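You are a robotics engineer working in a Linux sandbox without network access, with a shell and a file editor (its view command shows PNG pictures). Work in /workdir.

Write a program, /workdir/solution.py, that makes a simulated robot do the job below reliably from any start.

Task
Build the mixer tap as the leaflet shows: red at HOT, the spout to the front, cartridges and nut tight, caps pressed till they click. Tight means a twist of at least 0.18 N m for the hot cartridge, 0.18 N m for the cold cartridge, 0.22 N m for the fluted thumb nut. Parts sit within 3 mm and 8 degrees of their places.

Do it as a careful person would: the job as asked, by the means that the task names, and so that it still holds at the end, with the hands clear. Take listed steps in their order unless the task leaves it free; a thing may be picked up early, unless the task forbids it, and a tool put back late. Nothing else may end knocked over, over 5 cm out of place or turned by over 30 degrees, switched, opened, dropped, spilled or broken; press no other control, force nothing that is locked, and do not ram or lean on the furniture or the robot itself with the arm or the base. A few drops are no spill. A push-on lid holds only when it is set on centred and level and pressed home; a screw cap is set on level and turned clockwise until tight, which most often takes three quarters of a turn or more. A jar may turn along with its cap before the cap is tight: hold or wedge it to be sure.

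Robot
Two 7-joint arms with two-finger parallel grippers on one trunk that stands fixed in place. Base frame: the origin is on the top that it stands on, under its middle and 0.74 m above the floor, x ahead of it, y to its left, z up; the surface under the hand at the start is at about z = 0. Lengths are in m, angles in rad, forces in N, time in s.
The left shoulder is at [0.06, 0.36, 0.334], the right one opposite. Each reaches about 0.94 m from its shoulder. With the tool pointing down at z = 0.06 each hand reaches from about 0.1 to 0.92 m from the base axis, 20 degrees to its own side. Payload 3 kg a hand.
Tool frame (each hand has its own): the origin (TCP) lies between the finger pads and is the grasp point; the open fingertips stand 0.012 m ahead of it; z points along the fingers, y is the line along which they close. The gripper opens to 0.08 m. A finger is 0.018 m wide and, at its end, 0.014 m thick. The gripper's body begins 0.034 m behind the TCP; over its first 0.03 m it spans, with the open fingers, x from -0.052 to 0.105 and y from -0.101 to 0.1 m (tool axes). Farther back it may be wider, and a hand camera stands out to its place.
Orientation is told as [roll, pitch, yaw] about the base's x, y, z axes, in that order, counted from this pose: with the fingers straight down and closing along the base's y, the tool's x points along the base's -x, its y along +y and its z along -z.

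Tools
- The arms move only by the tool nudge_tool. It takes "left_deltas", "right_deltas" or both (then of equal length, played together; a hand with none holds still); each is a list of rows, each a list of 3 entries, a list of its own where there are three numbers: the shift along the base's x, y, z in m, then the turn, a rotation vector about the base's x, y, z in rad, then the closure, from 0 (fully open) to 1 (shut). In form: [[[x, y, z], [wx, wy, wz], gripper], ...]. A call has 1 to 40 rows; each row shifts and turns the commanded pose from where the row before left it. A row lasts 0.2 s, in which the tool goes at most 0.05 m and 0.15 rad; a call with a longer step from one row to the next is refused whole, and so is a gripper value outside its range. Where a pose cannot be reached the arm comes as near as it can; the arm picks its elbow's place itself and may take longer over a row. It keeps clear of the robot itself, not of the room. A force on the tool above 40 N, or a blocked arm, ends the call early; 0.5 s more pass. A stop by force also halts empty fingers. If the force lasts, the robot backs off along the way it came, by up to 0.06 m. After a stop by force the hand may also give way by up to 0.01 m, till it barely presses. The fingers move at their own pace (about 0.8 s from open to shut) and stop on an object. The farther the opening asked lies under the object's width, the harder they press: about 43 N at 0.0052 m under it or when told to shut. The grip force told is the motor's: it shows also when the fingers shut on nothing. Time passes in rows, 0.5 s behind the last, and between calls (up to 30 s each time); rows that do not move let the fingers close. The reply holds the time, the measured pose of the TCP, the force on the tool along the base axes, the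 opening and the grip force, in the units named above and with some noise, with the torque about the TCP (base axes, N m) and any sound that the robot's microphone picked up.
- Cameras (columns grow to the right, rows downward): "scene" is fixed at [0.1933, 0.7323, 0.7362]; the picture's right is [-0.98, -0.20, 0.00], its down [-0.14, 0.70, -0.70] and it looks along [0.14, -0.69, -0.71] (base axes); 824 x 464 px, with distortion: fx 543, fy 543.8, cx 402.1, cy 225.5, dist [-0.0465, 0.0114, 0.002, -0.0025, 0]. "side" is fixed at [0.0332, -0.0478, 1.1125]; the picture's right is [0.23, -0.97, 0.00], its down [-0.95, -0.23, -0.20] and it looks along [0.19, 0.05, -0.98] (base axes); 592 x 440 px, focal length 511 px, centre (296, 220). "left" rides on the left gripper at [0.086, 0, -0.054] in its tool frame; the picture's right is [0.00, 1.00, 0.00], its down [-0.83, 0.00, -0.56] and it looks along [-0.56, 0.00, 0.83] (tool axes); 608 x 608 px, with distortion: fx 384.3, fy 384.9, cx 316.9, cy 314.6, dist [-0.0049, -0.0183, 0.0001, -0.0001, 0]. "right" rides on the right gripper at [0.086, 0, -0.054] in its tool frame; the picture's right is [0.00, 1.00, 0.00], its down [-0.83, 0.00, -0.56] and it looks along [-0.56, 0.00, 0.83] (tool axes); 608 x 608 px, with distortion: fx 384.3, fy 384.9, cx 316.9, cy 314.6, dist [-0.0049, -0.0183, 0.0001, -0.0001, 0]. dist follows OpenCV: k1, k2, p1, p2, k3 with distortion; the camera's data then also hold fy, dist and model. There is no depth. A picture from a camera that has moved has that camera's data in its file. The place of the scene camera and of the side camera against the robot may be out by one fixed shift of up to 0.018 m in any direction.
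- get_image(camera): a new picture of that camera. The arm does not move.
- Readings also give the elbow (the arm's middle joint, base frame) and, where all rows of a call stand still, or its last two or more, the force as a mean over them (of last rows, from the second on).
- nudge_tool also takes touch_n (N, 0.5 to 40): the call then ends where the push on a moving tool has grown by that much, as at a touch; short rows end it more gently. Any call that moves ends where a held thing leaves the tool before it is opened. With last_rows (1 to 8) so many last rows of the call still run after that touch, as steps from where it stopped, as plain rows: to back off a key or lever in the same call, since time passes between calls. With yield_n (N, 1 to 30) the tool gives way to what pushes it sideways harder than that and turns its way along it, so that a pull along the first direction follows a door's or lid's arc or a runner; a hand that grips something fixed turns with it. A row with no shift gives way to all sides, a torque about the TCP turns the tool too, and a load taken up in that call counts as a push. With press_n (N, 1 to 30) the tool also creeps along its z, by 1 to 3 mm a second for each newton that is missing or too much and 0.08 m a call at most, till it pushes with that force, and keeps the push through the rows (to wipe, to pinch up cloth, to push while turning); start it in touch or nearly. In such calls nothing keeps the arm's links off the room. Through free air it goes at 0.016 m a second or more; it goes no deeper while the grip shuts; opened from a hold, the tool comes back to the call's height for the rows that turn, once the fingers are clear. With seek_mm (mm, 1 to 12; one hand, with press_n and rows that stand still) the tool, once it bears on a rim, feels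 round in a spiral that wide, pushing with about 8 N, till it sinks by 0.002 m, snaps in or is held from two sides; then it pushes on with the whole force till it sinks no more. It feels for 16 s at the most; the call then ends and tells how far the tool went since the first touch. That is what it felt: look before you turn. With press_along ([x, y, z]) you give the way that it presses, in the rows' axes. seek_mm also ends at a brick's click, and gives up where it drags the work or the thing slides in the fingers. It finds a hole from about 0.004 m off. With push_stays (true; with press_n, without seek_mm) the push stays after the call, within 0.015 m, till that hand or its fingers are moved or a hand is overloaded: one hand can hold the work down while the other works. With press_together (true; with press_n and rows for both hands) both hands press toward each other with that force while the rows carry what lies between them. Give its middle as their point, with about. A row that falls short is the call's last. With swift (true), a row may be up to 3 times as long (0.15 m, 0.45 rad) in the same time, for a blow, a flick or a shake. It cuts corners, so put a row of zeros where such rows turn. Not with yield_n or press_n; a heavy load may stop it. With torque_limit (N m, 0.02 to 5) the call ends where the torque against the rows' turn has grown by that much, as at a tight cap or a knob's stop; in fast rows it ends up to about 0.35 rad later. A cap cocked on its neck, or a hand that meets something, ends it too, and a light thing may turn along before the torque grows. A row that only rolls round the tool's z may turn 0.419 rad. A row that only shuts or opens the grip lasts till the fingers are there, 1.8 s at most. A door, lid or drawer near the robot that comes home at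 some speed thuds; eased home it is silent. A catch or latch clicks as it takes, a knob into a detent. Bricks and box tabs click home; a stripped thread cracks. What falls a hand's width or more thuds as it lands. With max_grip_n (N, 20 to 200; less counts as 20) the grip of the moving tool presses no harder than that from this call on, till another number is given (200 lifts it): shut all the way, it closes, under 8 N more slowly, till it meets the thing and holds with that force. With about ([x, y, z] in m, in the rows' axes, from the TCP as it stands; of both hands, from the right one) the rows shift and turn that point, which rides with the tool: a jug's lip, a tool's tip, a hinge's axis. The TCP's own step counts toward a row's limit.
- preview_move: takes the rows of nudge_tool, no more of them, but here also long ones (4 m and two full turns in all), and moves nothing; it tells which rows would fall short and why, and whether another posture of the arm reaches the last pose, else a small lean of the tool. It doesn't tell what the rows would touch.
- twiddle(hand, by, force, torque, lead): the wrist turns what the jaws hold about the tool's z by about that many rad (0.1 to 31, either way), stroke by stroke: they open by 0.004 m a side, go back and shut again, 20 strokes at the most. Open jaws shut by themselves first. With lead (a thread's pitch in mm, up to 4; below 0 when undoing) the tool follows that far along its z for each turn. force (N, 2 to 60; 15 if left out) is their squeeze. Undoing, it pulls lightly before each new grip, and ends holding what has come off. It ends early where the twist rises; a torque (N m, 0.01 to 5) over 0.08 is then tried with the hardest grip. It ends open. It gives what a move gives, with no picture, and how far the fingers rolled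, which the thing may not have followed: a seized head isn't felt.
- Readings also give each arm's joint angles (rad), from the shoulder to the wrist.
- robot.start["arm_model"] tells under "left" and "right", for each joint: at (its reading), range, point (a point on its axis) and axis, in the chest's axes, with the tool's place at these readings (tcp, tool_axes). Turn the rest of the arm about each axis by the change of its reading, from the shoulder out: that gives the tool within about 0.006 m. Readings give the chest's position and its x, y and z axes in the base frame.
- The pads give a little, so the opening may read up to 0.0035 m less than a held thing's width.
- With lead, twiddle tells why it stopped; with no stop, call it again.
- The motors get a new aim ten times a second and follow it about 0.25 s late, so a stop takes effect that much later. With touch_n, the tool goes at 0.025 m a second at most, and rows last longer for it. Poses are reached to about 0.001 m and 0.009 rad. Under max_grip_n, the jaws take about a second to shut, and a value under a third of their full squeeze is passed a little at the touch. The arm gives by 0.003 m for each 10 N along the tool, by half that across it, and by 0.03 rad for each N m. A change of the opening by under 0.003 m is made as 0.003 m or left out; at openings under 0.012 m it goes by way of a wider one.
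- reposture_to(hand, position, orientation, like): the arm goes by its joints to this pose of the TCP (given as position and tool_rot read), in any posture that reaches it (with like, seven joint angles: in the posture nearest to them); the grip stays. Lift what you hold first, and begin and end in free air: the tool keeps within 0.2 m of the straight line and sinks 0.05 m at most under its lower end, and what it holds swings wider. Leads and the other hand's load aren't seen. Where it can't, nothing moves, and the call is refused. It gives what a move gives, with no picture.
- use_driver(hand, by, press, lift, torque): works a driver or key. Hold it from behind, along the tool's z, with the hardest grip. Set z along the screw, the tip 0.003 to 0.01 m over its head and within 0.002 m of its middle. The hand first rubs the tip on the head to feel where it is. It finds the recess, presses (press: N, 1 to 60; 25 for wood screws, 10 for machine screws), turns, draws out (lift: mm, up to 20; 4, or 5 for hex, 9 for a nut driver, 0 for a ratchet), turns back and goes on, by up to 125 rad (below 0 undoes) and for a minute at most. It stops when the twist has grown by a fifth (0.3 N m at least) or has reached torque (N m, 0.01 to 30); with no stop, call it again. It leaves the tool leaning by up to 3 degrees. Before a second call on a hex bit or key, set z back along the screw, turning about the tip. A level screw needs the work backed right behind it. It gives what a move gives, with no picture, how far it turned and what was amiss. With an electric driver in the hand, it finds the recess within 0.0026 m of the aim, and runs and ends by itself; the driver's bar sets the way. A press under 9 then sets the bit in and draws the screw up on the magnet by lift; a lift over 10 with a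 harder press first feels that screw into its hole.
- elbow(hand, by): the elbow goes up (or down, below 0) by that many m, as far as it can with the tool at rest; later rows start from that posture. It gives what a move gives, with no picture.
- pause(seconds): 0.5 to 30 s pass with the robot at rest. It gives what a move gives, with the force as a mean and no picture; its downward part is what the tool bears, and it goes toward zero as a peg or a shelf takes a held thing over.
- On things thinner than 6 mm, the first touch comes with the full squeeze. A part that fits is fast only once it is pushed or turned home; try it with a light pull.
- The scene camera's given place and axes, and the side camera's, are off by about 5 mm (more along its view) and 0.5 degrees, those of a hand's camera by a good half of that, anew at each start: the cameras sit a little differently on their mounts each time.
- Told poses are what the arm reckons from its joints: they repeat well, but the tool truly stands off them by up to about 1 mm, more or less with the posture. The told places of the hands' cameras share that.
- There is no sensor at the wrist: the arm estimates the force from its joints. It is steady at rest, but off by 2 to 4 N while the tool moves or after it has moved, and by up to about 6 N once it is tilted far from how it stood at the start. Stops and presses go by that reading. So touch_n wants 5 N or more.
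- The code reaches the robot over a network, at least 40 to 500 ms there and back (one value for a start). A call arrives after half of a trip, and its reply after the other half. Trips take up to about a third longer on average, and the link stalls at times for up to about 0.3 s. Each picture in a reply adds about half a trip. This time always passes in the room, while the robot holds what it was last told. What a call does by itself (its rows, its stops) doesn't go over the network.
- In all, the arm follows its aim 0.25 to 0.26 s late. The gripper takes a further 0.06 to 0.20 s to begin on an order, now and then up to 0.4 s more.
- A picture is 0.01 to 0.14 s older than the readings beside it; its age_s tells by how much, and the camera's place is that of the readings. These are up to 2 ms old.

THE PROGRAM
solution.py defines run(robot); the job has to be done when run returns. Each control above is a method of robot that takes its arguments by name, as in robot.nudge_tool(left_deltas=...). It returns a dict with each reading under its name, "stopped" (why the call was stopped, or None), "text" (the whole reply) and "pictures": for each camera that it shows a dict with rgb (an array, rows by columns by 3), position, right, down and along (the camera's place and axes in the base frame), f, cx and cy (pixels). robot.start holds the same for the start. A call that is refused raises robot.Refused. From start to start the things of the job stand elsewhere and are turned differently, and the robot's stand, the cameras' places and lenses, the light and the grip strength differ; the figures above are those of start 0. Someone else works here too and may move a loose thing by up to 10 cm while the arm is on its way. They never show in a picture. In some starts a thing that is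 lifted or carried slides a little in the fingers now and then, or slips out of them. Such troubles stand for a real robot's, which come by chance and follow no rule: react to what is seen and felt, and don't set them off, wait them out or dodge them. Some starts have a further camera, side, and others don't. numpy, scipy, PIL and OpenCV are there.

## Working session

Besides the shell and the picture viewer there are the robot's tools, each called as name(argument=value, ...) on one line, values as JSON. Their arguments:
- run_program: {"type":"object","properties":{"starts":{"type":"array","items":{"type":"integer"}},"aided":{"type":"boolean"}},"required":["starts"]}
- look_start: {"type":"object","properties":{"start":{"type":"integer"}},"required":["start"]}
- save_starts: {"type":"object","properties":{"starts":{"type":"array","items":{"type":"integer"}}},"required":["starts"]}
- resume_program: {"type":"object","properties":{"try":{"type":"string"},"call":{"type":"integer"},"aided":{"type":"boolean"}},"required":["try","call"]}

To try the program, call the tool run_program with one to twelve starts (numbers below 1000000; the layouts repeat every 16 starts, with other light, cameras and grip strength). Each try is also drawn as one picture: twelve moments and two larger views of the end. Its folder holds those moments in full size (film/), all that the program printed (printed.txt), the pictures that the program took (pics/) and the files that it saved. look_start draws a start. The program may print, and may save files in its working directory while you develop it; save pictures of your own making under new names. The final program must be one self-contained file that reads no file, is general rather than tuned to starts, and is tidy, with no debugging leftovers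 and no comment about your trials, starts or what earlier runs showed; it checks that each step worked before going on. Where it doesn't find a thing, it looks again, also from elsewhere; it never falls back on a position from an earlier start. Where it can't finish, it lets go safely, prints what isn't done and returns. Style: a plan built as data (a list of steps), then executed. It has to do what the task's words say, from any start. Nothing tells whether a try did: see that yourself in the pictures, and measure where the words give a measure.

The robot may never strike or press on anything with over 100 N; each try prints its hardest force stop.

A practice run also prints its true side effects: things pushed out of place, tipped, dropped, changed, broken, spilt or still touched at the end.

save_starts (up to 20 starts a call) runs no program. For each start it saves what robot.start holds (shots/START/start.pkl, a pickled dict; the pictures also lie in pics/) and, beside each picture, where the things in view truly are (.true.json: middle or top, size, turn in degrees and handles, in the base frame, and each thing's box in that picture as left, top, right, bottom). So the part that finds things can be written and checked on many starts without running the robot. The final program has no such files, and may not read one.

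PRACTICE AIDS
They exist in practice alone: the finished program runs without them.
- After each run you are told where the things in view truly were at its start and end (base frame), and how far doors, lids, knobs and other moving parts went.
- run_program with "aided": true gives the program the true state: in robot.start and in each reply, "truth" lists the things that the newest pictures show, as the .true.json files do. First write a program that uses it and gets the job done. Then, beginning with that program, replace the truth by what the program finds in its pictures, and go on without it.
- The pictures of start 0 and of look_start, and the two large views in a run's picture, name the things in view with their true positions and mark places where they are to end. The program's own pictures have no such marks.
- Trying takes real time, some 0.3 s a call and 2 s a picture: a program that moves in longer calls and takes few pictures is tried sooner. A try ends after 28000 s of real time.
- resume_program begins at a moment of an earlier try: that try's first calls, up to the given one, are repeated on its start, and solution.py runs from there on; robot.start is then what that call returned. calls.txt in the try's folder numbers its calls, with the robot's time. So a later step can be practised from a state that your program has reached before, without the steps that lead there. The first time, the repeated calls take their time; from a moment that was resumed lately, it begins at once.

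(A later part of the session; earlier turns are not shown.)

```bash
cd /workdir && ls src dev && wc -l src/* && cp tmp/final_C.py /tmp/final_C_backup.py && cat src/35_edges.py
```

```text
dev:
ba.py
base.py
cases.py
crop.py
crop2.py
data.py
drop_job.py
e1.py
e2.py
e3.py
e4.py
e5.py
e6.py
e7.py
e8.py
ed.py
edges.py
evalfall.py
exp_cal.py
exp_drag.py
exp_twist.py
exp_twist2.py
fake.py
falls.py
final.py
handfit.py
held.py
hough.py
inject.py
kin.py
lay.py
log.py
man.py
man2.py
mk.sh
mont.py
notes.py
offseal.py
planfall.py
plantest.py
probe_job.py
re1.py
reachmap.py
replay.py
resift.py
resume.py
same.py
show.py
show.sh
sifts.py
slips.py
spy.py
st0.py
survey_job.py
trouble.py
truth.py
vis.py
visfall.py
why.py

src:
00_head.py
10_geom.py
20_view.py
30_parts.py
35_edges.py
37_fallen.py
40_room.py
45_sift.py
50_arm.py
60_grasp.py
70_job.py
75_steps.py
80_plan.py
    81 src/00_head.py
   164 src/10_geom.py
   255 src/20_view.py
   268 src/30_parts.py
    78 src/35_edges.py
   176 src/37_fallen.py
   167 src/40_room.py
   125 src/45_sift.py
   328 src/50_arm.py
   249 src/60_grasp.py
   502 src/70_job.py
   203 src/75_steps.py
    53 src/80_plan.py
  2649 total
# ---------------------------------------------------------------- measuring closely

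def outline(kind, feet, axes, origin):
    """Points on the edges of a part, for many poses, as seen from the origin; and the way each edge runs."""
    ring = circle(40)
    back = axes.swapaxes(-1, -2)
    points = np.vstack([MM * (radius * ring + height * UP) for radius, height in kind.rims]) @ back + feet[:, None]
    ways = np.broadcast_to(np.tile(np.cross(UP, ring), (len(kind.rims), 1)) @ back, points.shape)
    if kind.limbs:
        core, along = kind.limb_points(0, 0)
        radius = norm(kind.limb_points(1, 0)[0] - core, axis=1)[:, None]
        core = core @ back + feet[:, None]
        along = np.broadcast_to(along @ back, core.shape)
        aside = np.cross(along, core - origin)
        aside *= radius / norm(aside, axis=-1, keepdims=True)
        points, ways = np.hstack([points, core + aside, core - aside]), np.hstack([ways, along, along])
    return points, ways


def edge_slopes(view, points, ways):
    """How steeply the picture changes across and along edges at these points, and whether it shows them."""
    pixels = view.project(points)
    du, dv = np.split(unit(view.project(points + 0.2 * MM * ways) - pixels), 2, -1)
    by_u, by_v = (sample(slope, pixels) for slope in view.slopes)
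    return norm(by_u * dv - by_v * du, axis=-1), norm(by_u * du + by_v * dv, axis=-1), sample(view.unhidden, pixels)


def edge_fit(view, kind, feet, axes):
    """For many poses of an upright part, how sharply the picture shows edges where the part has them."""
    across, _, seen = edge_slopes(view, *outline(kind, feet, axes, view.origin))
    return np.sum(seen * np.sqrt(across), -1) / (0.9 * seen.sum(-1) + 0.1 * seen.shape[-1])


def search(score, reaches, steps):
    """The offsets at which a score is highest, first on a grid and then ever more finely; and that score."""
    offsets, steps = grid(*map(span, reaches, steps)), np.array(steps, float)
    for _ in range(5):
        scores = np.concatenate([score(some) for some in np.array_split(offsets, len(offsets) // 1000 + 1)])
        best, steps = offsets[scores.argmax()], steps / 2
        offsets = best + grid(*map(span, 2 * steps * (np.array(reaches) > 0), steps))
    return best, float(scores.max())


def refine(view, part, aside=0.0, height=0.0, yaw=0.0):
    """An upright part, moved and turned by up to so much to where its edges show best."""
    def score(offsets):
        return edge_fit(view, part.kind, part.foot + offsets[:, :3], turn(UP, part.yaw + offsets[:, 3]))

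    reaches = [aside, aside, height, yaw * bool(part.kind.limbs)]
    best, sharpness = search(score, reaches, [0.5 * MM, 0.5 * MM, 0.7 * MM, 0.03])
    return Part(part.kind, part.foot + best[:3], part.yaw + best[3], sharpness)


def seal_sits(view, part):
    """Whether the brass ring of a seat shows all round, with black rubber round it."""
    rings = np.multiply.outer([8, 9, 10, 11, 13.5], circle(24))
    tones = sample(view.tones, view.project(part.foot + MM * (rings + 4.2 * UP)))
    return (tones[:4, :, 0] - tones[:4, :, 2]).max(0).min() > 0.12 and np.median(-dark(tones[4])) < 0.92


def ring_sits(views, foot):
    """Whether a slip ring hides the foot of the brass post, which the chrome under it would mirror."""
    shown = 0
    for view in views:
        near_side = foot + point(8.8 * MM * heading(bearing(view.origin - foot)), 0)
        shown = shown + golden(sample(view.tones, view.project(near_side + np.outer([0, 0.012], UP))))
    return bool(views) and shown[0] < 0.35 * shown[1]


def face_shows(view, part):
    """How well the upper face of a part stands out where it is taken to be, from -1 to 1."""
    kind, ring = part.kind, circle(24)
    on, off = np.moveaxis(part.foot + MM * (np.multiply.outer(kind.bands, ring) + kind.face * UP), 1, 0)
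    seen = view.sees(on) & view.sees(off)
    scores = contrast(kind, *(kind.tint(sample(view.tones, view.project(points))) for points in (on, off)))
    return float(np.min(np.sum(scores * seen, 1) / (seen.sum(1) + 1)))
```

```bash
cd /workdir && cat src/20_view.py
```

```text
# ---------------------------------------------------------------- pictures

class View:
    """One picture of a hand's camera, with the camera's true place on its mount."""

    def __init__(self, picture, mount, opening, arm=None, pose=None):
        self.rgb = picture['rgb']
        self.opening, self.arm, self.pose = opening, arm, pose
        self.focal = float(picture['f']), float(picture.get('fy', picture['f']))
        self.centre = float(picture['cx']), float(picture['cy'])
        self.lens = [float(k) for k in picture.get('dist', [0] * 5)]
        told = np.array([picture['right'], picture['down'], picture['along']]).T
        self.told_axes = Rotation.from_matrix(told).as_matrix()
        self.told_origin = np.array(picture['position'])
        self.tints = {}
        self.remount(mount)

    def remount(self, mount):
        self.origin = self.told_origin + self.told_axes @ mount[:3]
        self.axes = self.told_axes @ Rotation.from_rotvec(mount[3:]).as_matrix()

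    def from_tool(self, points):
        """Points given in the tool's frame, in the base frame."""
        camera = np.array([[0, 1, 0], np.cross(CAMERA_ALONG, [0, 1, 0]), CAMERA_ALONG])
        return self.told_origin + (points - CAMERA_AT) @ (self.told_axes @ camera).T

    @cached_property
    def tones(self):
        """The colours, balanced on the white of the fingers and scaled so that a middling one is 1."""
        tones = cv2.GaussianBlur(np.sqrt(self.rgb.astype(np.float32) / 255), (0, 0), 0.6)
        aside = self.opening / 2 + np.array([17, 19, 21]) * MM
        white = np.median(sample(tones, self.project(self.from_tool(
            grid([8 * MM], np.r_[aside, -aside], np.array([-24, -22, -20]) * MM)))), 0)
        balance = np.clip(white / max(white[1], 1e-3), 0.88, 1.08)
        return tones / (balance * np.median(tones[::4, ::4, 1])).astype(np.float32)

    def tinted(self, tint):
        if tint not in self.tints:
            self.tints[tint] = self.measure(tint)
        return self.tints[tint]

    def measure(self, tint):
        return np.ascontiguousarray(tint(self.tones))

    @cached_property
    def slopes(self):
        return [cv2.Sobel(self.tones, cv2.CV_32F, *order, ksize=3) / 8 for order in ((1, 0), (0, 1))]

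    @cached_property
    def unhidden(self):
        """1 where the picture shows the room, 0 on the fingers and along the edge."""
        mask = np.zeros(self.rgb.shape[:2], np.uint8)
        mask[3:-3, 3:-3] = 1
        for box in finger_boxes(self.opening):
            outline = self.project(self.from_tool(grid(*np.reshape(box, (3, 2)))))
            cv2.fillConvexPoly(mask, cv2.convexHull(outline.astype(np.int32)), 0)
        return mask.astype(np.float32)

    def veiled(self, posts, share):
        """The same view, in which what stands in these solids counts only by that share."""
        view, veil = copy(self), np.ones_like(self.unhidden)
        for *ends, radius, top in posts:
            corners = [point(xy, z) + (radius + MM) * circle(12) for xy in np.reshape(ends, (2, 2)) for z in (0, top)]
            cv2.fillConvexPoly(veil, cv2.convexHull(self.project(np.vstack(corners)).astype(np.int32)), share)
        view.unhidden = self.unhidden * veil
        return view

    def project(self, points):
        local = (points - self.origin.astype(points.dtype)) @ self.axes.astype(points.dtype)
        depth = np.maximum(local[..., 2], 1e-3)
        x, y = np.clip(local[..., 0] / depth, -1.3, 1.3), np.clip(local[..., 1] / depth, -1.3, 1.3)
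        k1, k2, p1, p2, k3 = self.lens
        r2 = x * x + y * y
        scale = 1 + r2 * (k1 + r2 * (k2 + r2 * k3))
        u = x * scale + 2 * p1 * x * y + p2 * (r2 + 2 * x * x)
        v = y * scale + 2 * p2 * x * y + p1 * (r2 + 2 * y * y)
        return np.stack([u * self.focal[0] + self.centre[0], v * self.focal[1] + self.centre[1]], -1)

    def sees(self, points):
        return sample(self.unhidden, self.project(points)) > 0.99


class Change(View):
    """A view in which only that stands out which an earlier view from the same place did not show."""

    def __init__(self, view, earlier):
        vars(self).update(vars(view), tints={}, earlier=earlier)

    def measure(self, tint):
        rays = grid([-0.4, 0.4], [-0.4, 0.4], [1]) @ self.axes.T
        corners = np.float32(self.origin - rays * self.origin[2] / rays[:, 2:])
        warp = cv2.getPerspectiveTransform(self.earlier.project(corners), self.project(corners))
        now, before = (values - np.median(values) for values in (tint(self.tones), tint(self.earlier.tones)))
        before = cv2.warpPerspective(before, warp, before.shape[::-1], borderValue=9)
        return np.clip(np.minimum(now, now - maximum_filter(before, 3)), 0, None)


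def sample(image, pixels):
    """The image's values at these pixels, interpolated; 0 outside it."""
    flat = pixels.reshape(-1, 2).astype(np.float32)
    padded = np.resize(flat, (-(-len(flat) // 1024), 1024, 2))
    values = cv2.remap(image, padded, None, cv2.INTER_LINEAR)
    return values.reshape(-1, *image.shape[2:])[:len(flat)].reshape(pixels.shape[:-1] + image.shape[2:])


class Area:
    """A grid over a part of the table, on which pictures are laid out as seen from straight above."""

    def __init__(self, middle, reach, step):
        self.step = step
        xs, ys = (m + span(r, step) for m, r in zip(middle, np.broadcast_to(reach, 2)))
        self.xy = grid(xs, ys).reshape(len(xs), len(ys), 2).astype(np.float32)

    def points(self, z):
        return np.dstack([self.xy, np.broadcast_to(np.float32(z), self.xy.shape[:2])])

    def lay_out(self, view, z):
        """The view's colours on the level plane at this height, and where it shows that plane."""
        pixels = view.project(self.points(z))
        return sample(view.tones, pixels), sample(view.unhidden, pixels) > 0.99

    def value_at(self, values, xy):
        return sample(values, ((xy - self.xy[0, 0]) / self.step)[..., ::-1])

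    def peaks(self, values, apart, count):
        """The highest local maxima above 0, as pairs of a value and a place."""
        found = np.argwhere((values == maximum_filter(values, int(apart / self.step))) & (values > 0))
        found = found[np.argsort(-values[tuple(found.T)])[:count]]
        return [(float(values[i, j]), self.xy[i, j].astype(float)) for i, j in found]


def red(tones):
    return tones[..., 0] - np.maximum(tones[..., 1], tones[..., 2])


def blue(tones):
    return tones[..., 2] - np.maximum(tones[..., 0], tones[..., 1])


def pale(tones):
    return 2 * np.minimum(tones[..., 0], tones[..., 2]) - tones[..., 1]


def dark(tones):
    return -np.maximum(tones[..., 0], tones[..., 1])


def golden(tones):
    return np.minimum(tones[..., 0], tones[..., 1]) - tones[..., 2]


def brown(tones):
    return np.minimum(2 * (tones[..., 0] - tones[..., 1]), 2 * (tones[..., 1] - tones[..., 2]))


# ---------------------------------------------------------------- the board

@dataclass(frozen=True, eq=False)
class Board:
    xy: np.ndarray
    yaw: float

    def place(self, local):
        return np.asarray(local) @ turn(UP, self.yaw).T + point(self.xy, 0)

    def seat(self, name):
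        return self.place(point(SEATS[name], 0))[:2]

    def posts(self):
        """The wood and the plate in strips, and the steps of the seats."""
        posts = [post(self.place([x0, y0, 0]), radius, top, self.place([x1, y1, 0]))
                 for x0, y0, x1, y1, radius, top in np.multiply(BOARD_STRIPS, MM)]
        return posts + [post(self.seat(seat), radius * MM, top * MM)
                        for seat, steps in SEAT_PROFILES.items() for radius, top in steps]


def spot_board(view, near):
    """The board by its red and its blue label, or None."""
    area = Area(near, 0.45, 1.5 * MM)
    tones, _ = area.lay_out(view, LABEL_AT[2])
    redder_than_wood = red(tones) - np.clip(golden(tones), 0, None)
    reds, blues = (cv2.blur(np.clip(tint, 0, None), (7, 7)) for tint in (redder_than_wood, blue(tones)))
    along = LABEL_AT[1] + np.linspace(-0.75, 0.75, 9)[:, None] * LABEL_HALF[1]
    best, board = 0.06, None
    for _, hot in area.peaks(cv2.blur(reds, (17, 17)), 0.03, 10):
        for _, cold in area.peaks(cv2.blur(blues, (17, 17)), 0.03, 6):
            if abs(norm(hot - cold) - 2 * LABEL_AT[1]) < 0.025:
                way, middle = (hot - cold) / norm(hot - cold), (hot + cold) / 2
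                score = min(np.sort(area.value_at(reds, middle + along * way))[2] / 2,
                            np.sort(area.value_at(blues, middle - along * way))[2])
                if score > best:
                    yaw = bearing(way) - np.pi / 2
                    best, board = score, Board(middle - LABEL_AT[0] * heading(yaw), yaw)
    return board


def label_outline(side):
    """Points along the edges of a label, and the outward direction at each."""
    points, outward = [], []
    for across, count in ((0, 14), (1, 6)):
        for sign in (-1, 1):
            edge = np.zeros((count, 3))
            edge[:, across] = sign
            outward.append(edge.copy())
            edge[:, 1 - across] = np.linspace(-0.8, 0.8, count)
            points.append(edge * [*LABEL_HALF, 0] + np.multiply(LABEL_AT, [1, side, 1]))
    return np.vstack(points), np.vstack(outward)


def label_edges(view, board, side, window):
    """Where a label's edges show near their expected place: points, pixels and edge normals."""
    points, outward = label_outline(side)
    pixels = view.project(board.place(points))
    ahead = view.project(board.place(points + 0.1 * MM * np.cross(UP, outward))) - pixels
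    normals = ahead[:, ::-1] * [-1, 1] / (norm(ahead, axis=1)[:, None] + 1e-9)
    normals *= np.sign(np.sum(normals * (view.project(board.place(points + MM * outward)) - pixels), 1))[:, None]
    steps = span(window + 1, 0.25)
    tones = sample(view.tones, pixels[:, None] + normals[:, None] * steps[:, None])
    tint = tones[..., 0] - tones[..., 1] if side > 0 else tones[..., 2] - tones[..., 0]
    fall = tint[:, :-8] - tint[:, 8:]
    near_peak = abs(np.arange(fall.shape[1]) - fall.argmax(1)[:, None]) < 8
    weights = np.clip(fall - 0.6 * fall.max(1)[:, None], 0, None) * near_peak
    offsets = weights @ steps[4:-4] / (weights.sum(1) + 1e-9)
    good = (fall.max(1) > 0.07) & (abs(offsets) < window - 0.3) & view.sees(board.place(points))
    good &= good.mean() > 0.6
    return points[good], (pixels + normals * offsets[:, None])[good], normals[good]


def fit_mount_and_board(views, board):
    """The camera's true place on its hand and the board's place, from the labels in several views."""
    usual = np.array([5 * MM] * 3 + [0.006] * 3)
    state = np.r_[np.zeros(6), board.xy, board.yaw]

    def misfit(trial):
        misses = [trial[:6] / usual]
        for view, points, pixels, normals in edges:
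            view.remount(trial[:6])
            misses.append(np.sum((view.project(Board(trial[6:8], trial[8]).place(points)) - pixels) * normals, 1))
        return np.concatenate(misses)

    for window in (14, 14, 10, 6, 4, 2.5, 2):
        for view in views:
            view.remount(state[:6])
        edges = [(view, *label_edges(view, Board(state[6:8], state[8]), side, window))
                 for view in views for side in (1, -1)]
        fit = least_squares(misfit, state, loss='soft_l1', f_scale=max(0.3, window / 8), x_scale=MM)
        state = fit.x
    fewest = min(sum(len(points) for _, points, _, _ in edges[side::2]) for side in (0, 1))
    if fewest < 60 or len(fit.fun) < 200 or np.median(abs(fit.fun)) > 0.5:
        raise Trouble('the labels on the board do not show clearly')
    for view in views:
        view.remount(state[:6])
    return state[:6], Board(state[6:8], state[8])
```

```bash
cd /workdir && cat src/70_job.py
```

```text
# ---------------------------------------------------------------- the job

class Job:
    """The two arms, the room, and the things that the steps are made of."""

    def __init__(self, robot):
        self.link = Link(robot)
        left, right = (robot.start[f'{side}_position'][1] for side in ('left', 'right'))
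        self.room = Room((min(right - 0.12, -0.5), max(left + 0.12, 0.5)), np.array([[0.5, -1.0], [0.5, 1.0]]))
        self.arms = [Arm(self.link, self.room, side) for side in ('left', 'right')][::1 if left + right > 0 else -1]
        self.arms[0].other, self.arms[1].other = self.arms[::-1]
        self.room.shoulders = [arm.chain.shoulder for arm in self.arms]
        self.refused = []
        self.troubles = Counter()  # the tries that each step has used up
        self.first_views = []
        self.last_fall = None

    def use(self, arm):
        """Makes this the working arm, with the other out of its way."""
        self.arms = [arm, arm.other]
        arm.other.rest()
        return arm

    # -- finding

    def find_board(self):
        between = np.mean([self.link.robot.start[f'{arm.side}_position'][1] for arm in self.arms])
        for aside, yaw in grid([0, 0.2, -0.2], [0, 0.8]):
            target = np.array([0.34, between + aside, 0])
            for arm in self.arms:
                for view in arm.look_at(target, 0.44, yaw):
                    board = spot_board(view, target)
                    if board:
                        return board
        raise Trouble('the board does not show')

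    def calibrate(self, arm):
        """Learns how an arm's camera sits, and where that arm finds the board."""
        board, views = self.room.board, []
        for along, distance, yaw, leans in (
                (0, 0.32, 0, (0.6, 0.45, 0.75, 0.3)), (0.05, 0.24, -1.4, (0, 0.15, 0.3)),
                (-0.06, 0.24, -0.5, (0.6, 0.45, 0.75, 0.3)), (0.06, 0.24, 0.5, (0, 0.15, 0.3, 0.5)),
                (-0.05, 0.24, 1.5, (0.2, 0, 0.4)), (0, 0.24, 2.7, (0, 0.2))):
            tag(self, 'cal')
            views += arm.look_at(board.place([LABEL_AT[0], along, LABEL_AT[2]]), distance, yaw, leans)
        arm.mount, arm.board = fit_mount_and_board(views, board)
        self.room.board = arm.board
        note(self, 'mount', arm.side, arm.mount, (arm.board.xy, arm.board.yaw))

    def look_over(self, targets, distance, yaw=0.0, leans=STRAIGHT_DOWN):
        """Views of points on the table, each from the nearer arm if it can."""
        views, waiting = [], dict(enumerate(targets))
        for arm, nearer_only in zip(self.arms + self.arms[:1], (True, False, False)):
            if arm.board is None:
                self.calibrate(self.use(arm))
            tag(self, 'tile')
            for key, at in list(waiting.items()):
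                if not nearer_only or norm(at - arm.chain.shoulder) <= norm(at - arm.other.chain.shoulder):
                    for view in self.use(arm).look_at(at, distance, yaw, leans):
                        views.append(view)
                        del waiting[key]
        return views

    def look_round(self, target, distance, first):
        """Views of a point from three sides, the first at one of these leans; from farther off where it must be."""
        views = []
        for yaw, leans in ((0, first), (1.8, SLANTING), (-1.8, SLANTING)):
            views += self.look_over([target], distance, yaw, leans) or self.look_over([target], 0.39, yaw, leans)
        return views

    def loose(self):
        """How many parts of each kind are still to be fitted."""
        fitted = [part.kind for part in self.room.fitted.values()]
        return {kind: kind.count - fitted.count(kind) for kind in KINDS.values() if fitted.count(kind) < kind.count}

    def missing(self):
        return [kind for kind, count in self.loose().items() if len(self.room.of_kind(kind)) < count]

    def survey(self, shift=0.0, yaw=0.0):
        middle = self.room.board.xy[1]
        targets = [np.array([x, middle + y + shift, 0]) for y in (-0.39, -0.13, 0.13, 0.39) for x in (0.2, 0.5)]
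        views = self.look_over(targets, 0.38, yaw)
        leaflet = None if self.room.racks else find_leaflet(views, self.room.board)
        if leaflet is not None:
            self.room.leaflet = leaflet
        self.room.take_stock(views, Area([0.33, middle], TABLE_HALF, 1.5 * MM), self.loose())
        return views

    def sift(self, views, near, reach, changes=()):
        """Looks in some views for the missing parts, however they may lie, and measures its finds from close by."""
        room = self.room
        for kind in self.missing():
            ground = Ground(room, near, reach)
            guesses = [guess for guess in locate(room.discounted(views, kind, 0.5), kind, ground)
                       if all(norm((guess.middle - known.foot)[:2]) > 7 * MM for known in room.parts)]
            for guess in (guess for guess in guesses[:3] if guess.score > 0.7 * guesses[0].score > 0):
                close = self.look_round(guess.middle, 0.22, SLANTING)
                if len(close) > 1:
                    part = inspect(room.discounted(close, kind, 0.9), guess, ground)
                    part.score = pose_score(room.discounted(close, kind, 0.5), kind, ground, 0.6, True)(
                        part.middle[None], part.axes[None])[0] + newness(changes, part)
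                    note(self, 'new', kind.name, part.score, newness(changes, part), part.middle)
                    note(self, 'sift', kind.name, guess.score, part.score, part.middle, np.degrees(part.tilt), part.foot, part.axes)
                    if part.score > (0.72 if kind.height > 30 else 0.8):
                        room.parts.append(part.settled())
                        break
                    part.score -= 0.07 * np.log(np.max(reach) / NEAR_FALL)  # a wide search turns up more likenesses
                    room.doubtful.append(part)

    def search_round(self, near, upright):
        """Looks for what is missing round a place, where it may be taken to stand upright or not."""
        target = point(near, 0)
        if upright:
            views = self.look_over([target], 0.36, 0.6) + self.look_over([target], 0.3, -0.6)
            self.room.take_stock(views, Area(near[:2], 0.24, 1.5 * MM), self.loose())
        if self.missing():
            views = self.look_round(target, 0.34, STRAIGHT_DOWN)
            for reach in (FAR_FALL, NEAR_FALL):
                self.sift(views, near, reach)

    def look_again(self):
        """Views of what has changed between the known things since the first survey."""
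        changes = []
        for earlier in self.first_views:
            with suppress(OutOfReach):
                arm = self.use(earlier.arm)
                arm.travel(earlier.pose)
                arm.set_opening(FULL_OPENING)
                changes.append(Change(arm.look(), earlier))
        return replace(self.room, mirages=[]).discounted(changes, None, 0)

    def search(self):
        """Looks for what is missing over the whole table: among what has changed, and then from new sides."""
        if self.missing():
            middle, changes = [0.33, self.room.board.xy[1]], self.look_again()
            for part in self.room.doubtful:
                part.score += newness(changes, part)
            self.sift(changes, middle, TABLE_HALF, changes)
            for shift, yaw in takewhile(lambda _: self.missing(), ((0.06, 0.6), (-0.06, -0.6))):
                self.sift(self.survey(shift, yaw), middle, TABLE_HALF, changes)

    def find(self, kind):
        """The loose parts of a kind. Where one is missing it is looked for, and at worst the best guess is taken."""
        room = self.room
        if kind in self.missing():
            self.search()
        if kind in self.missing():
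            guesses = [part for part in room.doubtful if part.kind is kind and part.score > 0.38]
            room.parts += sorted(guesses, key=lambda part: part.score)[-1:]
            room.mirages = [part for part in room.mirages if guesses and isinstance(part, Fallen)]
        room.doubtful.clear()
        if not room.of_kind(kind):
            raise Trouble(f'no {kind.name} is to be seen')
        return room.of_kind(kind)

    # -- taking

    def come_down(self, way):
        """Goes to an approach's gate, and makes sure that the arm reaches its pose from there."""
        arm = self.use(way.arm)
        self.refused.append(way)
        arm.travel(way.gate)
        if not arm.can_glide(way.pose.level(min(way.gate.at[2], way.pose.at[2] + LOOK_HEIGHT)), way.pose):
            raise OutOfReach(f'the {arm.side} arm cannot reach down there')
        self.refused.pop()
        arm.way = way

    def lose(self, part, why):
        """Forgets where a part was taken to be, so that it is looked for again."""
        self.room.parts.remove(part)
        if isinstance(part, Fallen):
            self.room.fell_near = part.middle
        else:
            self.room.lost_near = part.foot
        raise Trouble(why)

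    def look_closely(self, arm, part, hold):
        """Measures an upright part from just over it, and returns the pose at which to take it."""
        tag(self, 'pre ' + part.kind.name)
        view = arm.look()
        seen = refine(view, refine(view, part, 0.008), 1.5 * MM, 0, 0.15)
        note(self, 'pre', part.kind.name, part.foot, part.yaw, seen.foot, seen.yaw, seen.score, face_shows(view, seen))
        if face_shows(view, seen) < (0.13 if part.kind.tint is dark and not part.foot[2] else 0.3):
            self.room.mirages.append(part)
            self.lose(part, f'the {part.kind.name} is not where it was')
        part.foot, part.yaw = seen.foot, seen.yaw
        pose = hold.pose(part.foot, part.yaw)
        if self.room.gap(hand_at(pose, arm.opening), passed_round(part)) < 0:
            raise Trouble(f'the {part.kind.name} lies otherwise than it seemed')
        return pose

    def take(self, part, way, hold):
        """Closes the jaws on a part as planned."""
        arm, kind, upright = way.arm, part.kind, isinstance(part, Part)
        self.use(arm).set_opening(way.opening)
        self.come_down(way)
        arm.feel(way.pose.moved(LOOK_HEIGHT * UP), 8, 0.02)
        pose = self.look_closely(arm, part, hold) if upright else way.pose
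        self.refused.append(way)
        arm.glide(pose.moved(0.03 * UP + max(0, kind.height * MM - pose.at[2] + part.foot[2]) * UP * 0.5), 0.02)
        if not self.reach(arm, pose, 2 if upright else max(2, 0.1 * kind.height)):
            self.lose(part, f'the hand met something on its way down to the {kind.name}')
        arm.set_opening(0.0, kind.grip)
        if not hold.fits(arm.read('width')) or arm.read('grip_force') < 8:
            self.room.mirages += [] if upright or arm.read('width') > hold.narrowest() else [part]
            arm.set_opening(way.opening)
            self.lose(part, f'the jaws did not close on the {kind.name} as they should')
        self.refused.pop()
        self.room.parts.remove(part)
        self.room.mirages = [other for other in self.room.mirages if other.kind is not kind]
        foot = (part.foot - arm.read('position')) @ arm.measured_axes() * [1, 0, 1]
        arm.hold = replace(hold, foot=foot) if upright else hold
        return arm

    @staticmethod
    def reach(arm, pose, slack=2):
        """Goes gently down to a pose. False where something stops the hand more than so many mm above it."""
        return any(arm.feel(pose, step=step) or arm.read('position')[2] < pose.at[2] + slack * MM
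                   for step in (4 * MM, 2 * MM))

    # -- setting down

    def deliver(self, arm, goal):
        """Sets the held part at its goal and lets go. Returns the part as it then stands."""
        hold, name, home = arm.hold, arm.hold.kind.name, goal.foot(arm, goal.home)
        if hold.kind.squashed and arm.read('width') < (hold.kind.width - 2) * MM:  # it drops home as it springs round
            goal = replace(goal, home=goal.entry + MM, caught=goal.entry + 4 * MM)
        way = delivery(arm, hold, goal, self.refused)
        if way is None:
            raise Trouble(f'the {arm.side} hand cannot bring the {name} to its place')
        low = hold.foot_at(way.pose.at, way.pose.axes)[2]
        over = way.pose.moved((goal.entry + 6 * MM - low) * UP)
        tag(self, 'carry ' + name)
        if not arm.carry(over, way.pose):
            note(self, 'high', name)
            arm.leave()
            self.come_down(way)
            arm.glide(over, 0.02)
        arm.way = way
        tag(self, 'insert ' + name)
        self.insert(arm, way.pose, goal)
        height = arm.foot_height()
        note(self, 'in', name, height, low)
        if height > goal.caught and goal.entry > goal.home and arm.feel(arm.pose.moved(5 * MM * UP), 8, MM):
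            arm.hold = replace(hold, loose=hold.loose or bool(hold.kind.under))  # it may be upside down
            raise Trouble(f'the {name} did not go onto its place')
        upright = Part(hold.kind, home, way.pose.yaw + hold.twist)
        part = hold.fallen.moved(arm.pose.at, arm.axes) if hold.fallen else upright
        arm.hold = None
        arm.set_opening(way.opening)
        arm.glide(arm.pose.level(max(way.pose.at[2] + 0.04, goal.entry + 0.03)), 0.02)
        return part

    @staticmethod
    def insert(arm, pose, goal):
        """Lowers the held part to a pose, and feels for the way where it catches on a rim."""
        low = arm.hold.foot_at(pose.at, pose.axes)[2]
        arm.feel(pose.moved(-0.5 * MM * UP), step=2 * MM)
        if goal.push:
            arm.feel(pose.moved(-4.5 * MM * UP), goal.push, 1.5 * MM)
        elif arm.foot_height() > low + 2 * MM:
            arm.feel(pose.moved(-0.5 * MM * UP), 9, 1.5 * MM)
        if arm.foot_height() > min(goal.caught, low + 3 * MM) and goal.entry > goal.home:
            arm.nudge([arm.row()] * 3, press_n=10, seek_mm=4, press_along=[0, 0, -1])
            arm.take_measured_pose()
            if arm.foot_height() > low + MM:
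                arm.feel(arm.pose.moved((low - arm.foot_height()) * UP), max(9, goal.push), 1.5 * MM)

    def put_aside(self, arm, spared=()):
        """Stands the held part on the bare table, off some spared ground, where it is easy to take again."""
        kind, loose, room = arm.hold.kind, arm.hold.loose, self.room
        home = max(0.0, MM - hand_at(arm.hold.pose(np.zeros(3), 0), arm.hold.openings()[1])[:, 2].min())
        area = Area([0.41, room.board.xy[1]], (0.21, 0.54), 0.03)
        feet = area.points(0.0)[room.open_table(area)].astype(float)
        own, other = (norm(feet[:, :2] - one.chain.shoulder[:2], axis=1) for one in (arm, arm.other))
        feet = feet[(own > 0.3) & (own < 0.7) & (other > 0.25)]
        free = np.minimum(gap_to_posts(feet[:, None], [*room.posts(), *spared]),
                          room.gap_to_furniture(feet[:, None]) - 0.02)
        handy = np.minimum(free, 0.11) - 0.1 * norm(feet - arm.pose.level(0).at, axis=1)
        for suits, foot in product((righting_test(self.arms, arm.hold), None), feet[np.argsort(-handy)[:60]]):
            covered = {yaw: foot + kind.footprint(yaw) for yaw in np.arange(18) * np.pi / 9}
            yaws = [yaw for yaw, points in covered.items()
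                    if min(room.gap(points), gap_to_posts(points, spared)) > 0.02]
            yaws = [yaw for yaw in yaws if not suits or suits(foot, yaw)]
            goal = Goal(lambda _: foot[:2], home, home + 6 * MM, home, yaws)
            if delivery(arm, arm.hold, goal, self.refused):
                part = self.deliver(arm, goal)
                arm.leave()
                if isinstance(part, Fallen) and kind.under and part.on_edge():  # no picture tells which face is its top
                    room.parts.append(part.on_edge())
                else:
                    self.search_round(foot, upright=not loose)
                return
        raise Trouble('there is no free place on the table')

    def move_neighbour(self, part):
        """Puts aside a neighbour that keeps the hands from a part. False where that is of no help."""
        def way_without(*others):
            room.parts = [one for one in everything if one not in others]
            way, _ = choose_grasp(self.arms, part, None, self.refused)
            room.parts = everything
            return way

        room, everything = self.room, self.room.parts
        near = [other for other in everything
                if other is not part and gap_to_posts(part.foot[None], other.posts()) < 0.16]
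        freed = near and way_without(*near)
        if freed:
            near.sort(key=lambda other: gap_to_posts(hand_at(freed.pose, freed.opening), other.posts()))
            for other in chain(filter(way_without, near), near):
                way, hold = choose_grasp(self.arms, other, None, self.refused)
                if way:
                    self.put_aside(self.take(other, way, hold), [post(part.foot, 0.14, 1.0)])
                    return True
        return False

    def turn_spout_from(self, part):
        """Turns the spout away from over a part. False where that is of no help."""
        spout = self.spout()
        if spout is None:
            return False
        former, front = spout.yaw, self.room.board.yaw + np.pi
        away = np.copysign(SPOUT_PLAY, wrap(front - bearing(part.foot - spout.foot)))
        for yaw in (front + away, front - away):
            spout.yaw = yaw
            way, _ = choose_grasp(self.arms, part, None, self.refused)
            spout.yaw = former
            if way:
                self.swivel(yaw)
                return True
        return False

    def make_room(self, part):
        """Does the next thing that may let a hand get at a part."""
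        room, why = self.room, f'no hand can get at the {part.kind.name}'
        if self.move_neighbour(part) or self.turn_spout_from(part):
            return
        if isinstance(part, Part):  # a fallen one may also be taken off its middle
            room.parts[room.parts.index(part)] = Fallen(part.kind, part.foot, turn(UP, part.yaw))
        elif self.refused:
            self.refused.clear()
            raise Trouble(why)
        else:
            room.mirages.append(part)
            self.lose(part, why)

    def fetch(self, kind, goal):
        """The arm that holds a part of this kind so that it can bring it to the goal."""
        for _ in range(6):
            parts = sorted(self.find(kind), key=lambda part: norm(part.foot[:2] - goal.spot(self.arms[0])))
            fallen = [(None, part) for part in parts if isinstance(part, Fallen)]
            standing = [part for part in parts if isinstance(part, Part)]
            for wanted, part in chain(fallen, product((goal, None), standing)):
                way, hold = choose_grasp(self.arms, part, wanted, self.refused)
                if way:
                    note(self, 'plan', kind.name, way.arm.side, way.pose, way.opening, way.cost, wanted is None)
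                    arm = self.take(part, way, hold)
                    if wanted:
                        return arm
                    self.put_aside(arm)
                    break
            else:
                self.make_room(parts[0])
        for part in self.room.of_kind(kind):
            if isinstance(part, Fallen):
                self.room.mirages.append(part)
                self.lose(part, f'what looks like the {kind.name} does not come to stand')
        raise Trouble(f'no hand can bring the {kind.name} to its place')

    # -- working on the tap

    def topmost(self):
        return list(self.room.fitted.values())[-1]

    def unseat(self, why):
        """Counts the part that was fitted last as loose again, where it stands."""
        self.room.parts.append(self.room.fitted.popitem()[1])
        raise Unseated(why)

    def stand_over(self, spot, yaws, opening, around, extra=lambda way: 0):
        """Brings a hand, fingers straight down, to over a spot (as its arm finds it) where it works on some parts."""
        ways = [approach(arm, Pose(spot(arm), yaw), [opening], around) for arm in self.arms for yaw in yaws]
        way = cheapest((way for way in ways if way and not like_any(way.arm, way.pose, self.refused)),
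                       lambda way: extra(way) + 0.3 * (way.arm is not self.arms[0]))
        if way is None:
            self.refused.clear()
            raise Trouble('no hand reaches the place')
        self.use(way.arm).set_opening(opening)
        self.come_down(way)
        return way

    def sight_spout(self):
        """Measures by how many degrees the spout points to the left of the front."""
        spout = self.spout()
        target = spout.foot + turn(UP, spout.yaw) @ (0.7 * SPOUT_TUBE)
        tag(self, 'spout')
        for arm in self.arms:
            for view in self.use(arm).look_at(target, 0.2, 0, (0.6, 0.45, 0.75, 0.3)):
                seen = replace(spout, foot=point(arm.board.seat('middle'), spout.foot[2]))
                spout.yaw = refine(view, seen, yaw=0.5).yaw
                note(self, 'swivel', np.degrees(wrap(spout.yaw - self.room.board.yaw - np.pi)), 0)
                return np.degrees(wrap(spout.yaw - self.room.board.yaw - np.pi))
        raise Trouble('no camera gets a view of the spout')

    def swivel(self, yaw):
        """Turns the spout on its post to this yaw, with its tube between the jaws."""
        def tube(arm, by=0.0):
            return point(arm.board.seat('middle'), spout.foot[2]) + turn(UP, spout.yaw + by) @ SPOUT_TUBE

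        def arc(way):
            return [Pose(tube(way.arm, by), way.pose.yaw + by) for by in np.linspace(0, wrap(yaw - spout.yaw), 5)[1:]]

        spout = self.spout()
        way = self.stand_over(tube, [spout.yaw, spout.yaw + np.pi], 0.028, [spout],
                              lambda way: way.arm.posture(arc(way)[-1])[1])
        arm = way.arm
        tag(self, 'swivel')
        self.refused.append(way)
        arm.glide(way.pose.moved(0.03 * UP), 0.02)
        if not arm.can_glide(way.pose, *arc(way)) or not self.reach(arm, way.pose):
            raise Trouble('the hand does not come down round the spout')
        self.refused.pop()
        arm.set_opening(0.019)
        for pose in arc(way):
            arm.glide(pose, 4 * MM)
        arm.set_opening(0.0, 20)
        arm.set_opening(way.opening)
        spout.yaw, arm.way = yaw, None
        arm.leave()

    def touch_top(self, seat, highest, lowest, opening):
        """The height at which the fingertips meet something on a seat; None where they meet nothing."""
        way = self.stand_over(lambda arm: point(arm.board.seat(seat), lowest + FINGERTIPS),
                              self.room.board.yaw + np.arange(8) * np.pi / 4, opening, self.stack(seat))
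        arm = way.arm
        arm.feel(way.pose.level(highest + FINGERTIPS), 8, 0.02)
        arm.feel(way.pose.moved(-2 * MM * UP), 9, 2 * MM)
        height = arm.read('position')[2] - FINGERTIPS
        arm.glide(arm.pose.moved(0.04 * UP), 0.02)
        return height if height > lowest else None

    def fallen_home(self, kind, seat, goal):
        """A part that has slipped over a seat and is found to have fallen onto it as it should, or None."""
        room, xy = self.room, self.room.board.seat(seat)
        near, self.last_fall = self.last_fall, None
        there = [part for part in room.of_kind(kind) if isinstance(part, Fallen) and norm(part.foot[:2] - xy) < 5 * MM]
        if near is None or norm(near[:2] - xy) > 0.04 or not (there or kind in self.missing()):
            return None
        room.parts = [part for part in room.parts if part not in there]
        top = (kind.face if kind.flats else kind.height) * MM
        seated = Part(kind, goal.foot(self.arms[0], goal.home), goal.yaws[0])
        if goal.entry > goal.home + top + 0.04:  # too deep beside the post for the fingertips
            return seated if ring_sits(self.look_round(seated.foot, 0.22, SLANTING), seated.foot) else None
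        through_it = [radius for radius, end in SEAT_PROFILES[seat] if end * MM > goal.home + top - 2 * MM]
        inside = max(through_it + [4]) + 2.5
        height = self.touch_top(seat, goal.entry + top + 0.013, goal.home + top - 3 * MM, 2 * inside * MM)
        note(self, 'felt', kind.name, height and height - top)
        if height and height - top < (goal.caught + MM if goal.push else goal.home + 2.5 * MM):
            return seated
        self.arms[0].leave()
        room.parts += there or ([Part(kind, goal.foot(self.arms[0], height - top), goal.yaws[0])] if height else [])
        return None

    def stack(self, seat):
        return [part for (where, _), part in self.room.fitted.items() if where == seat]

    def spout(self):
        """The spout, once it is on its post."""
        return next((part for part in self.stack('middle') if part.kind.nozzle), None)

    # -- after a trouble

    def recover(self):
        """Brings the working hand up empty, with what it held put aside, and looks for what was lost."""
        arm = self.arms[0]
        if arm.hold:
            self.put_aside(arm)
        if arm.read('grip_force') > 8 and arm.read('width') > 0.5 * MM:  # what has slid may still hang in the jaws
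            arm.set_opening(min(FULL_OPENING, float(arm.read('width')) + 0.015))
        arm.leave()
        fell, lost = self.room.fell_near, self.room.lost_near
        self.room.fell_near = self.room.lost_near = None
        if fell is not None:
            self.last_fall = fell
            self.search_round(fell, upright=False)
        if lost is not None:
            self.search_round(lost, upright=True)

    def finish(self):
        """Lets go of what is still held, on whatever is under it, and takes the hands away."""
        for arm in self.arms:
            with suppress(Trouble):
                if arm.hold:
                    arm.feel(arm.pose.moved(-arm.foot_height() * UP), step=5 * MM)
                    opening, arm.hold = arm.hold.openings()[1], None
                    arm.set_opening(opening)
            arm.hold = None
            with suppress(Trouble):
                arm.leave()
                arm.rest()
```

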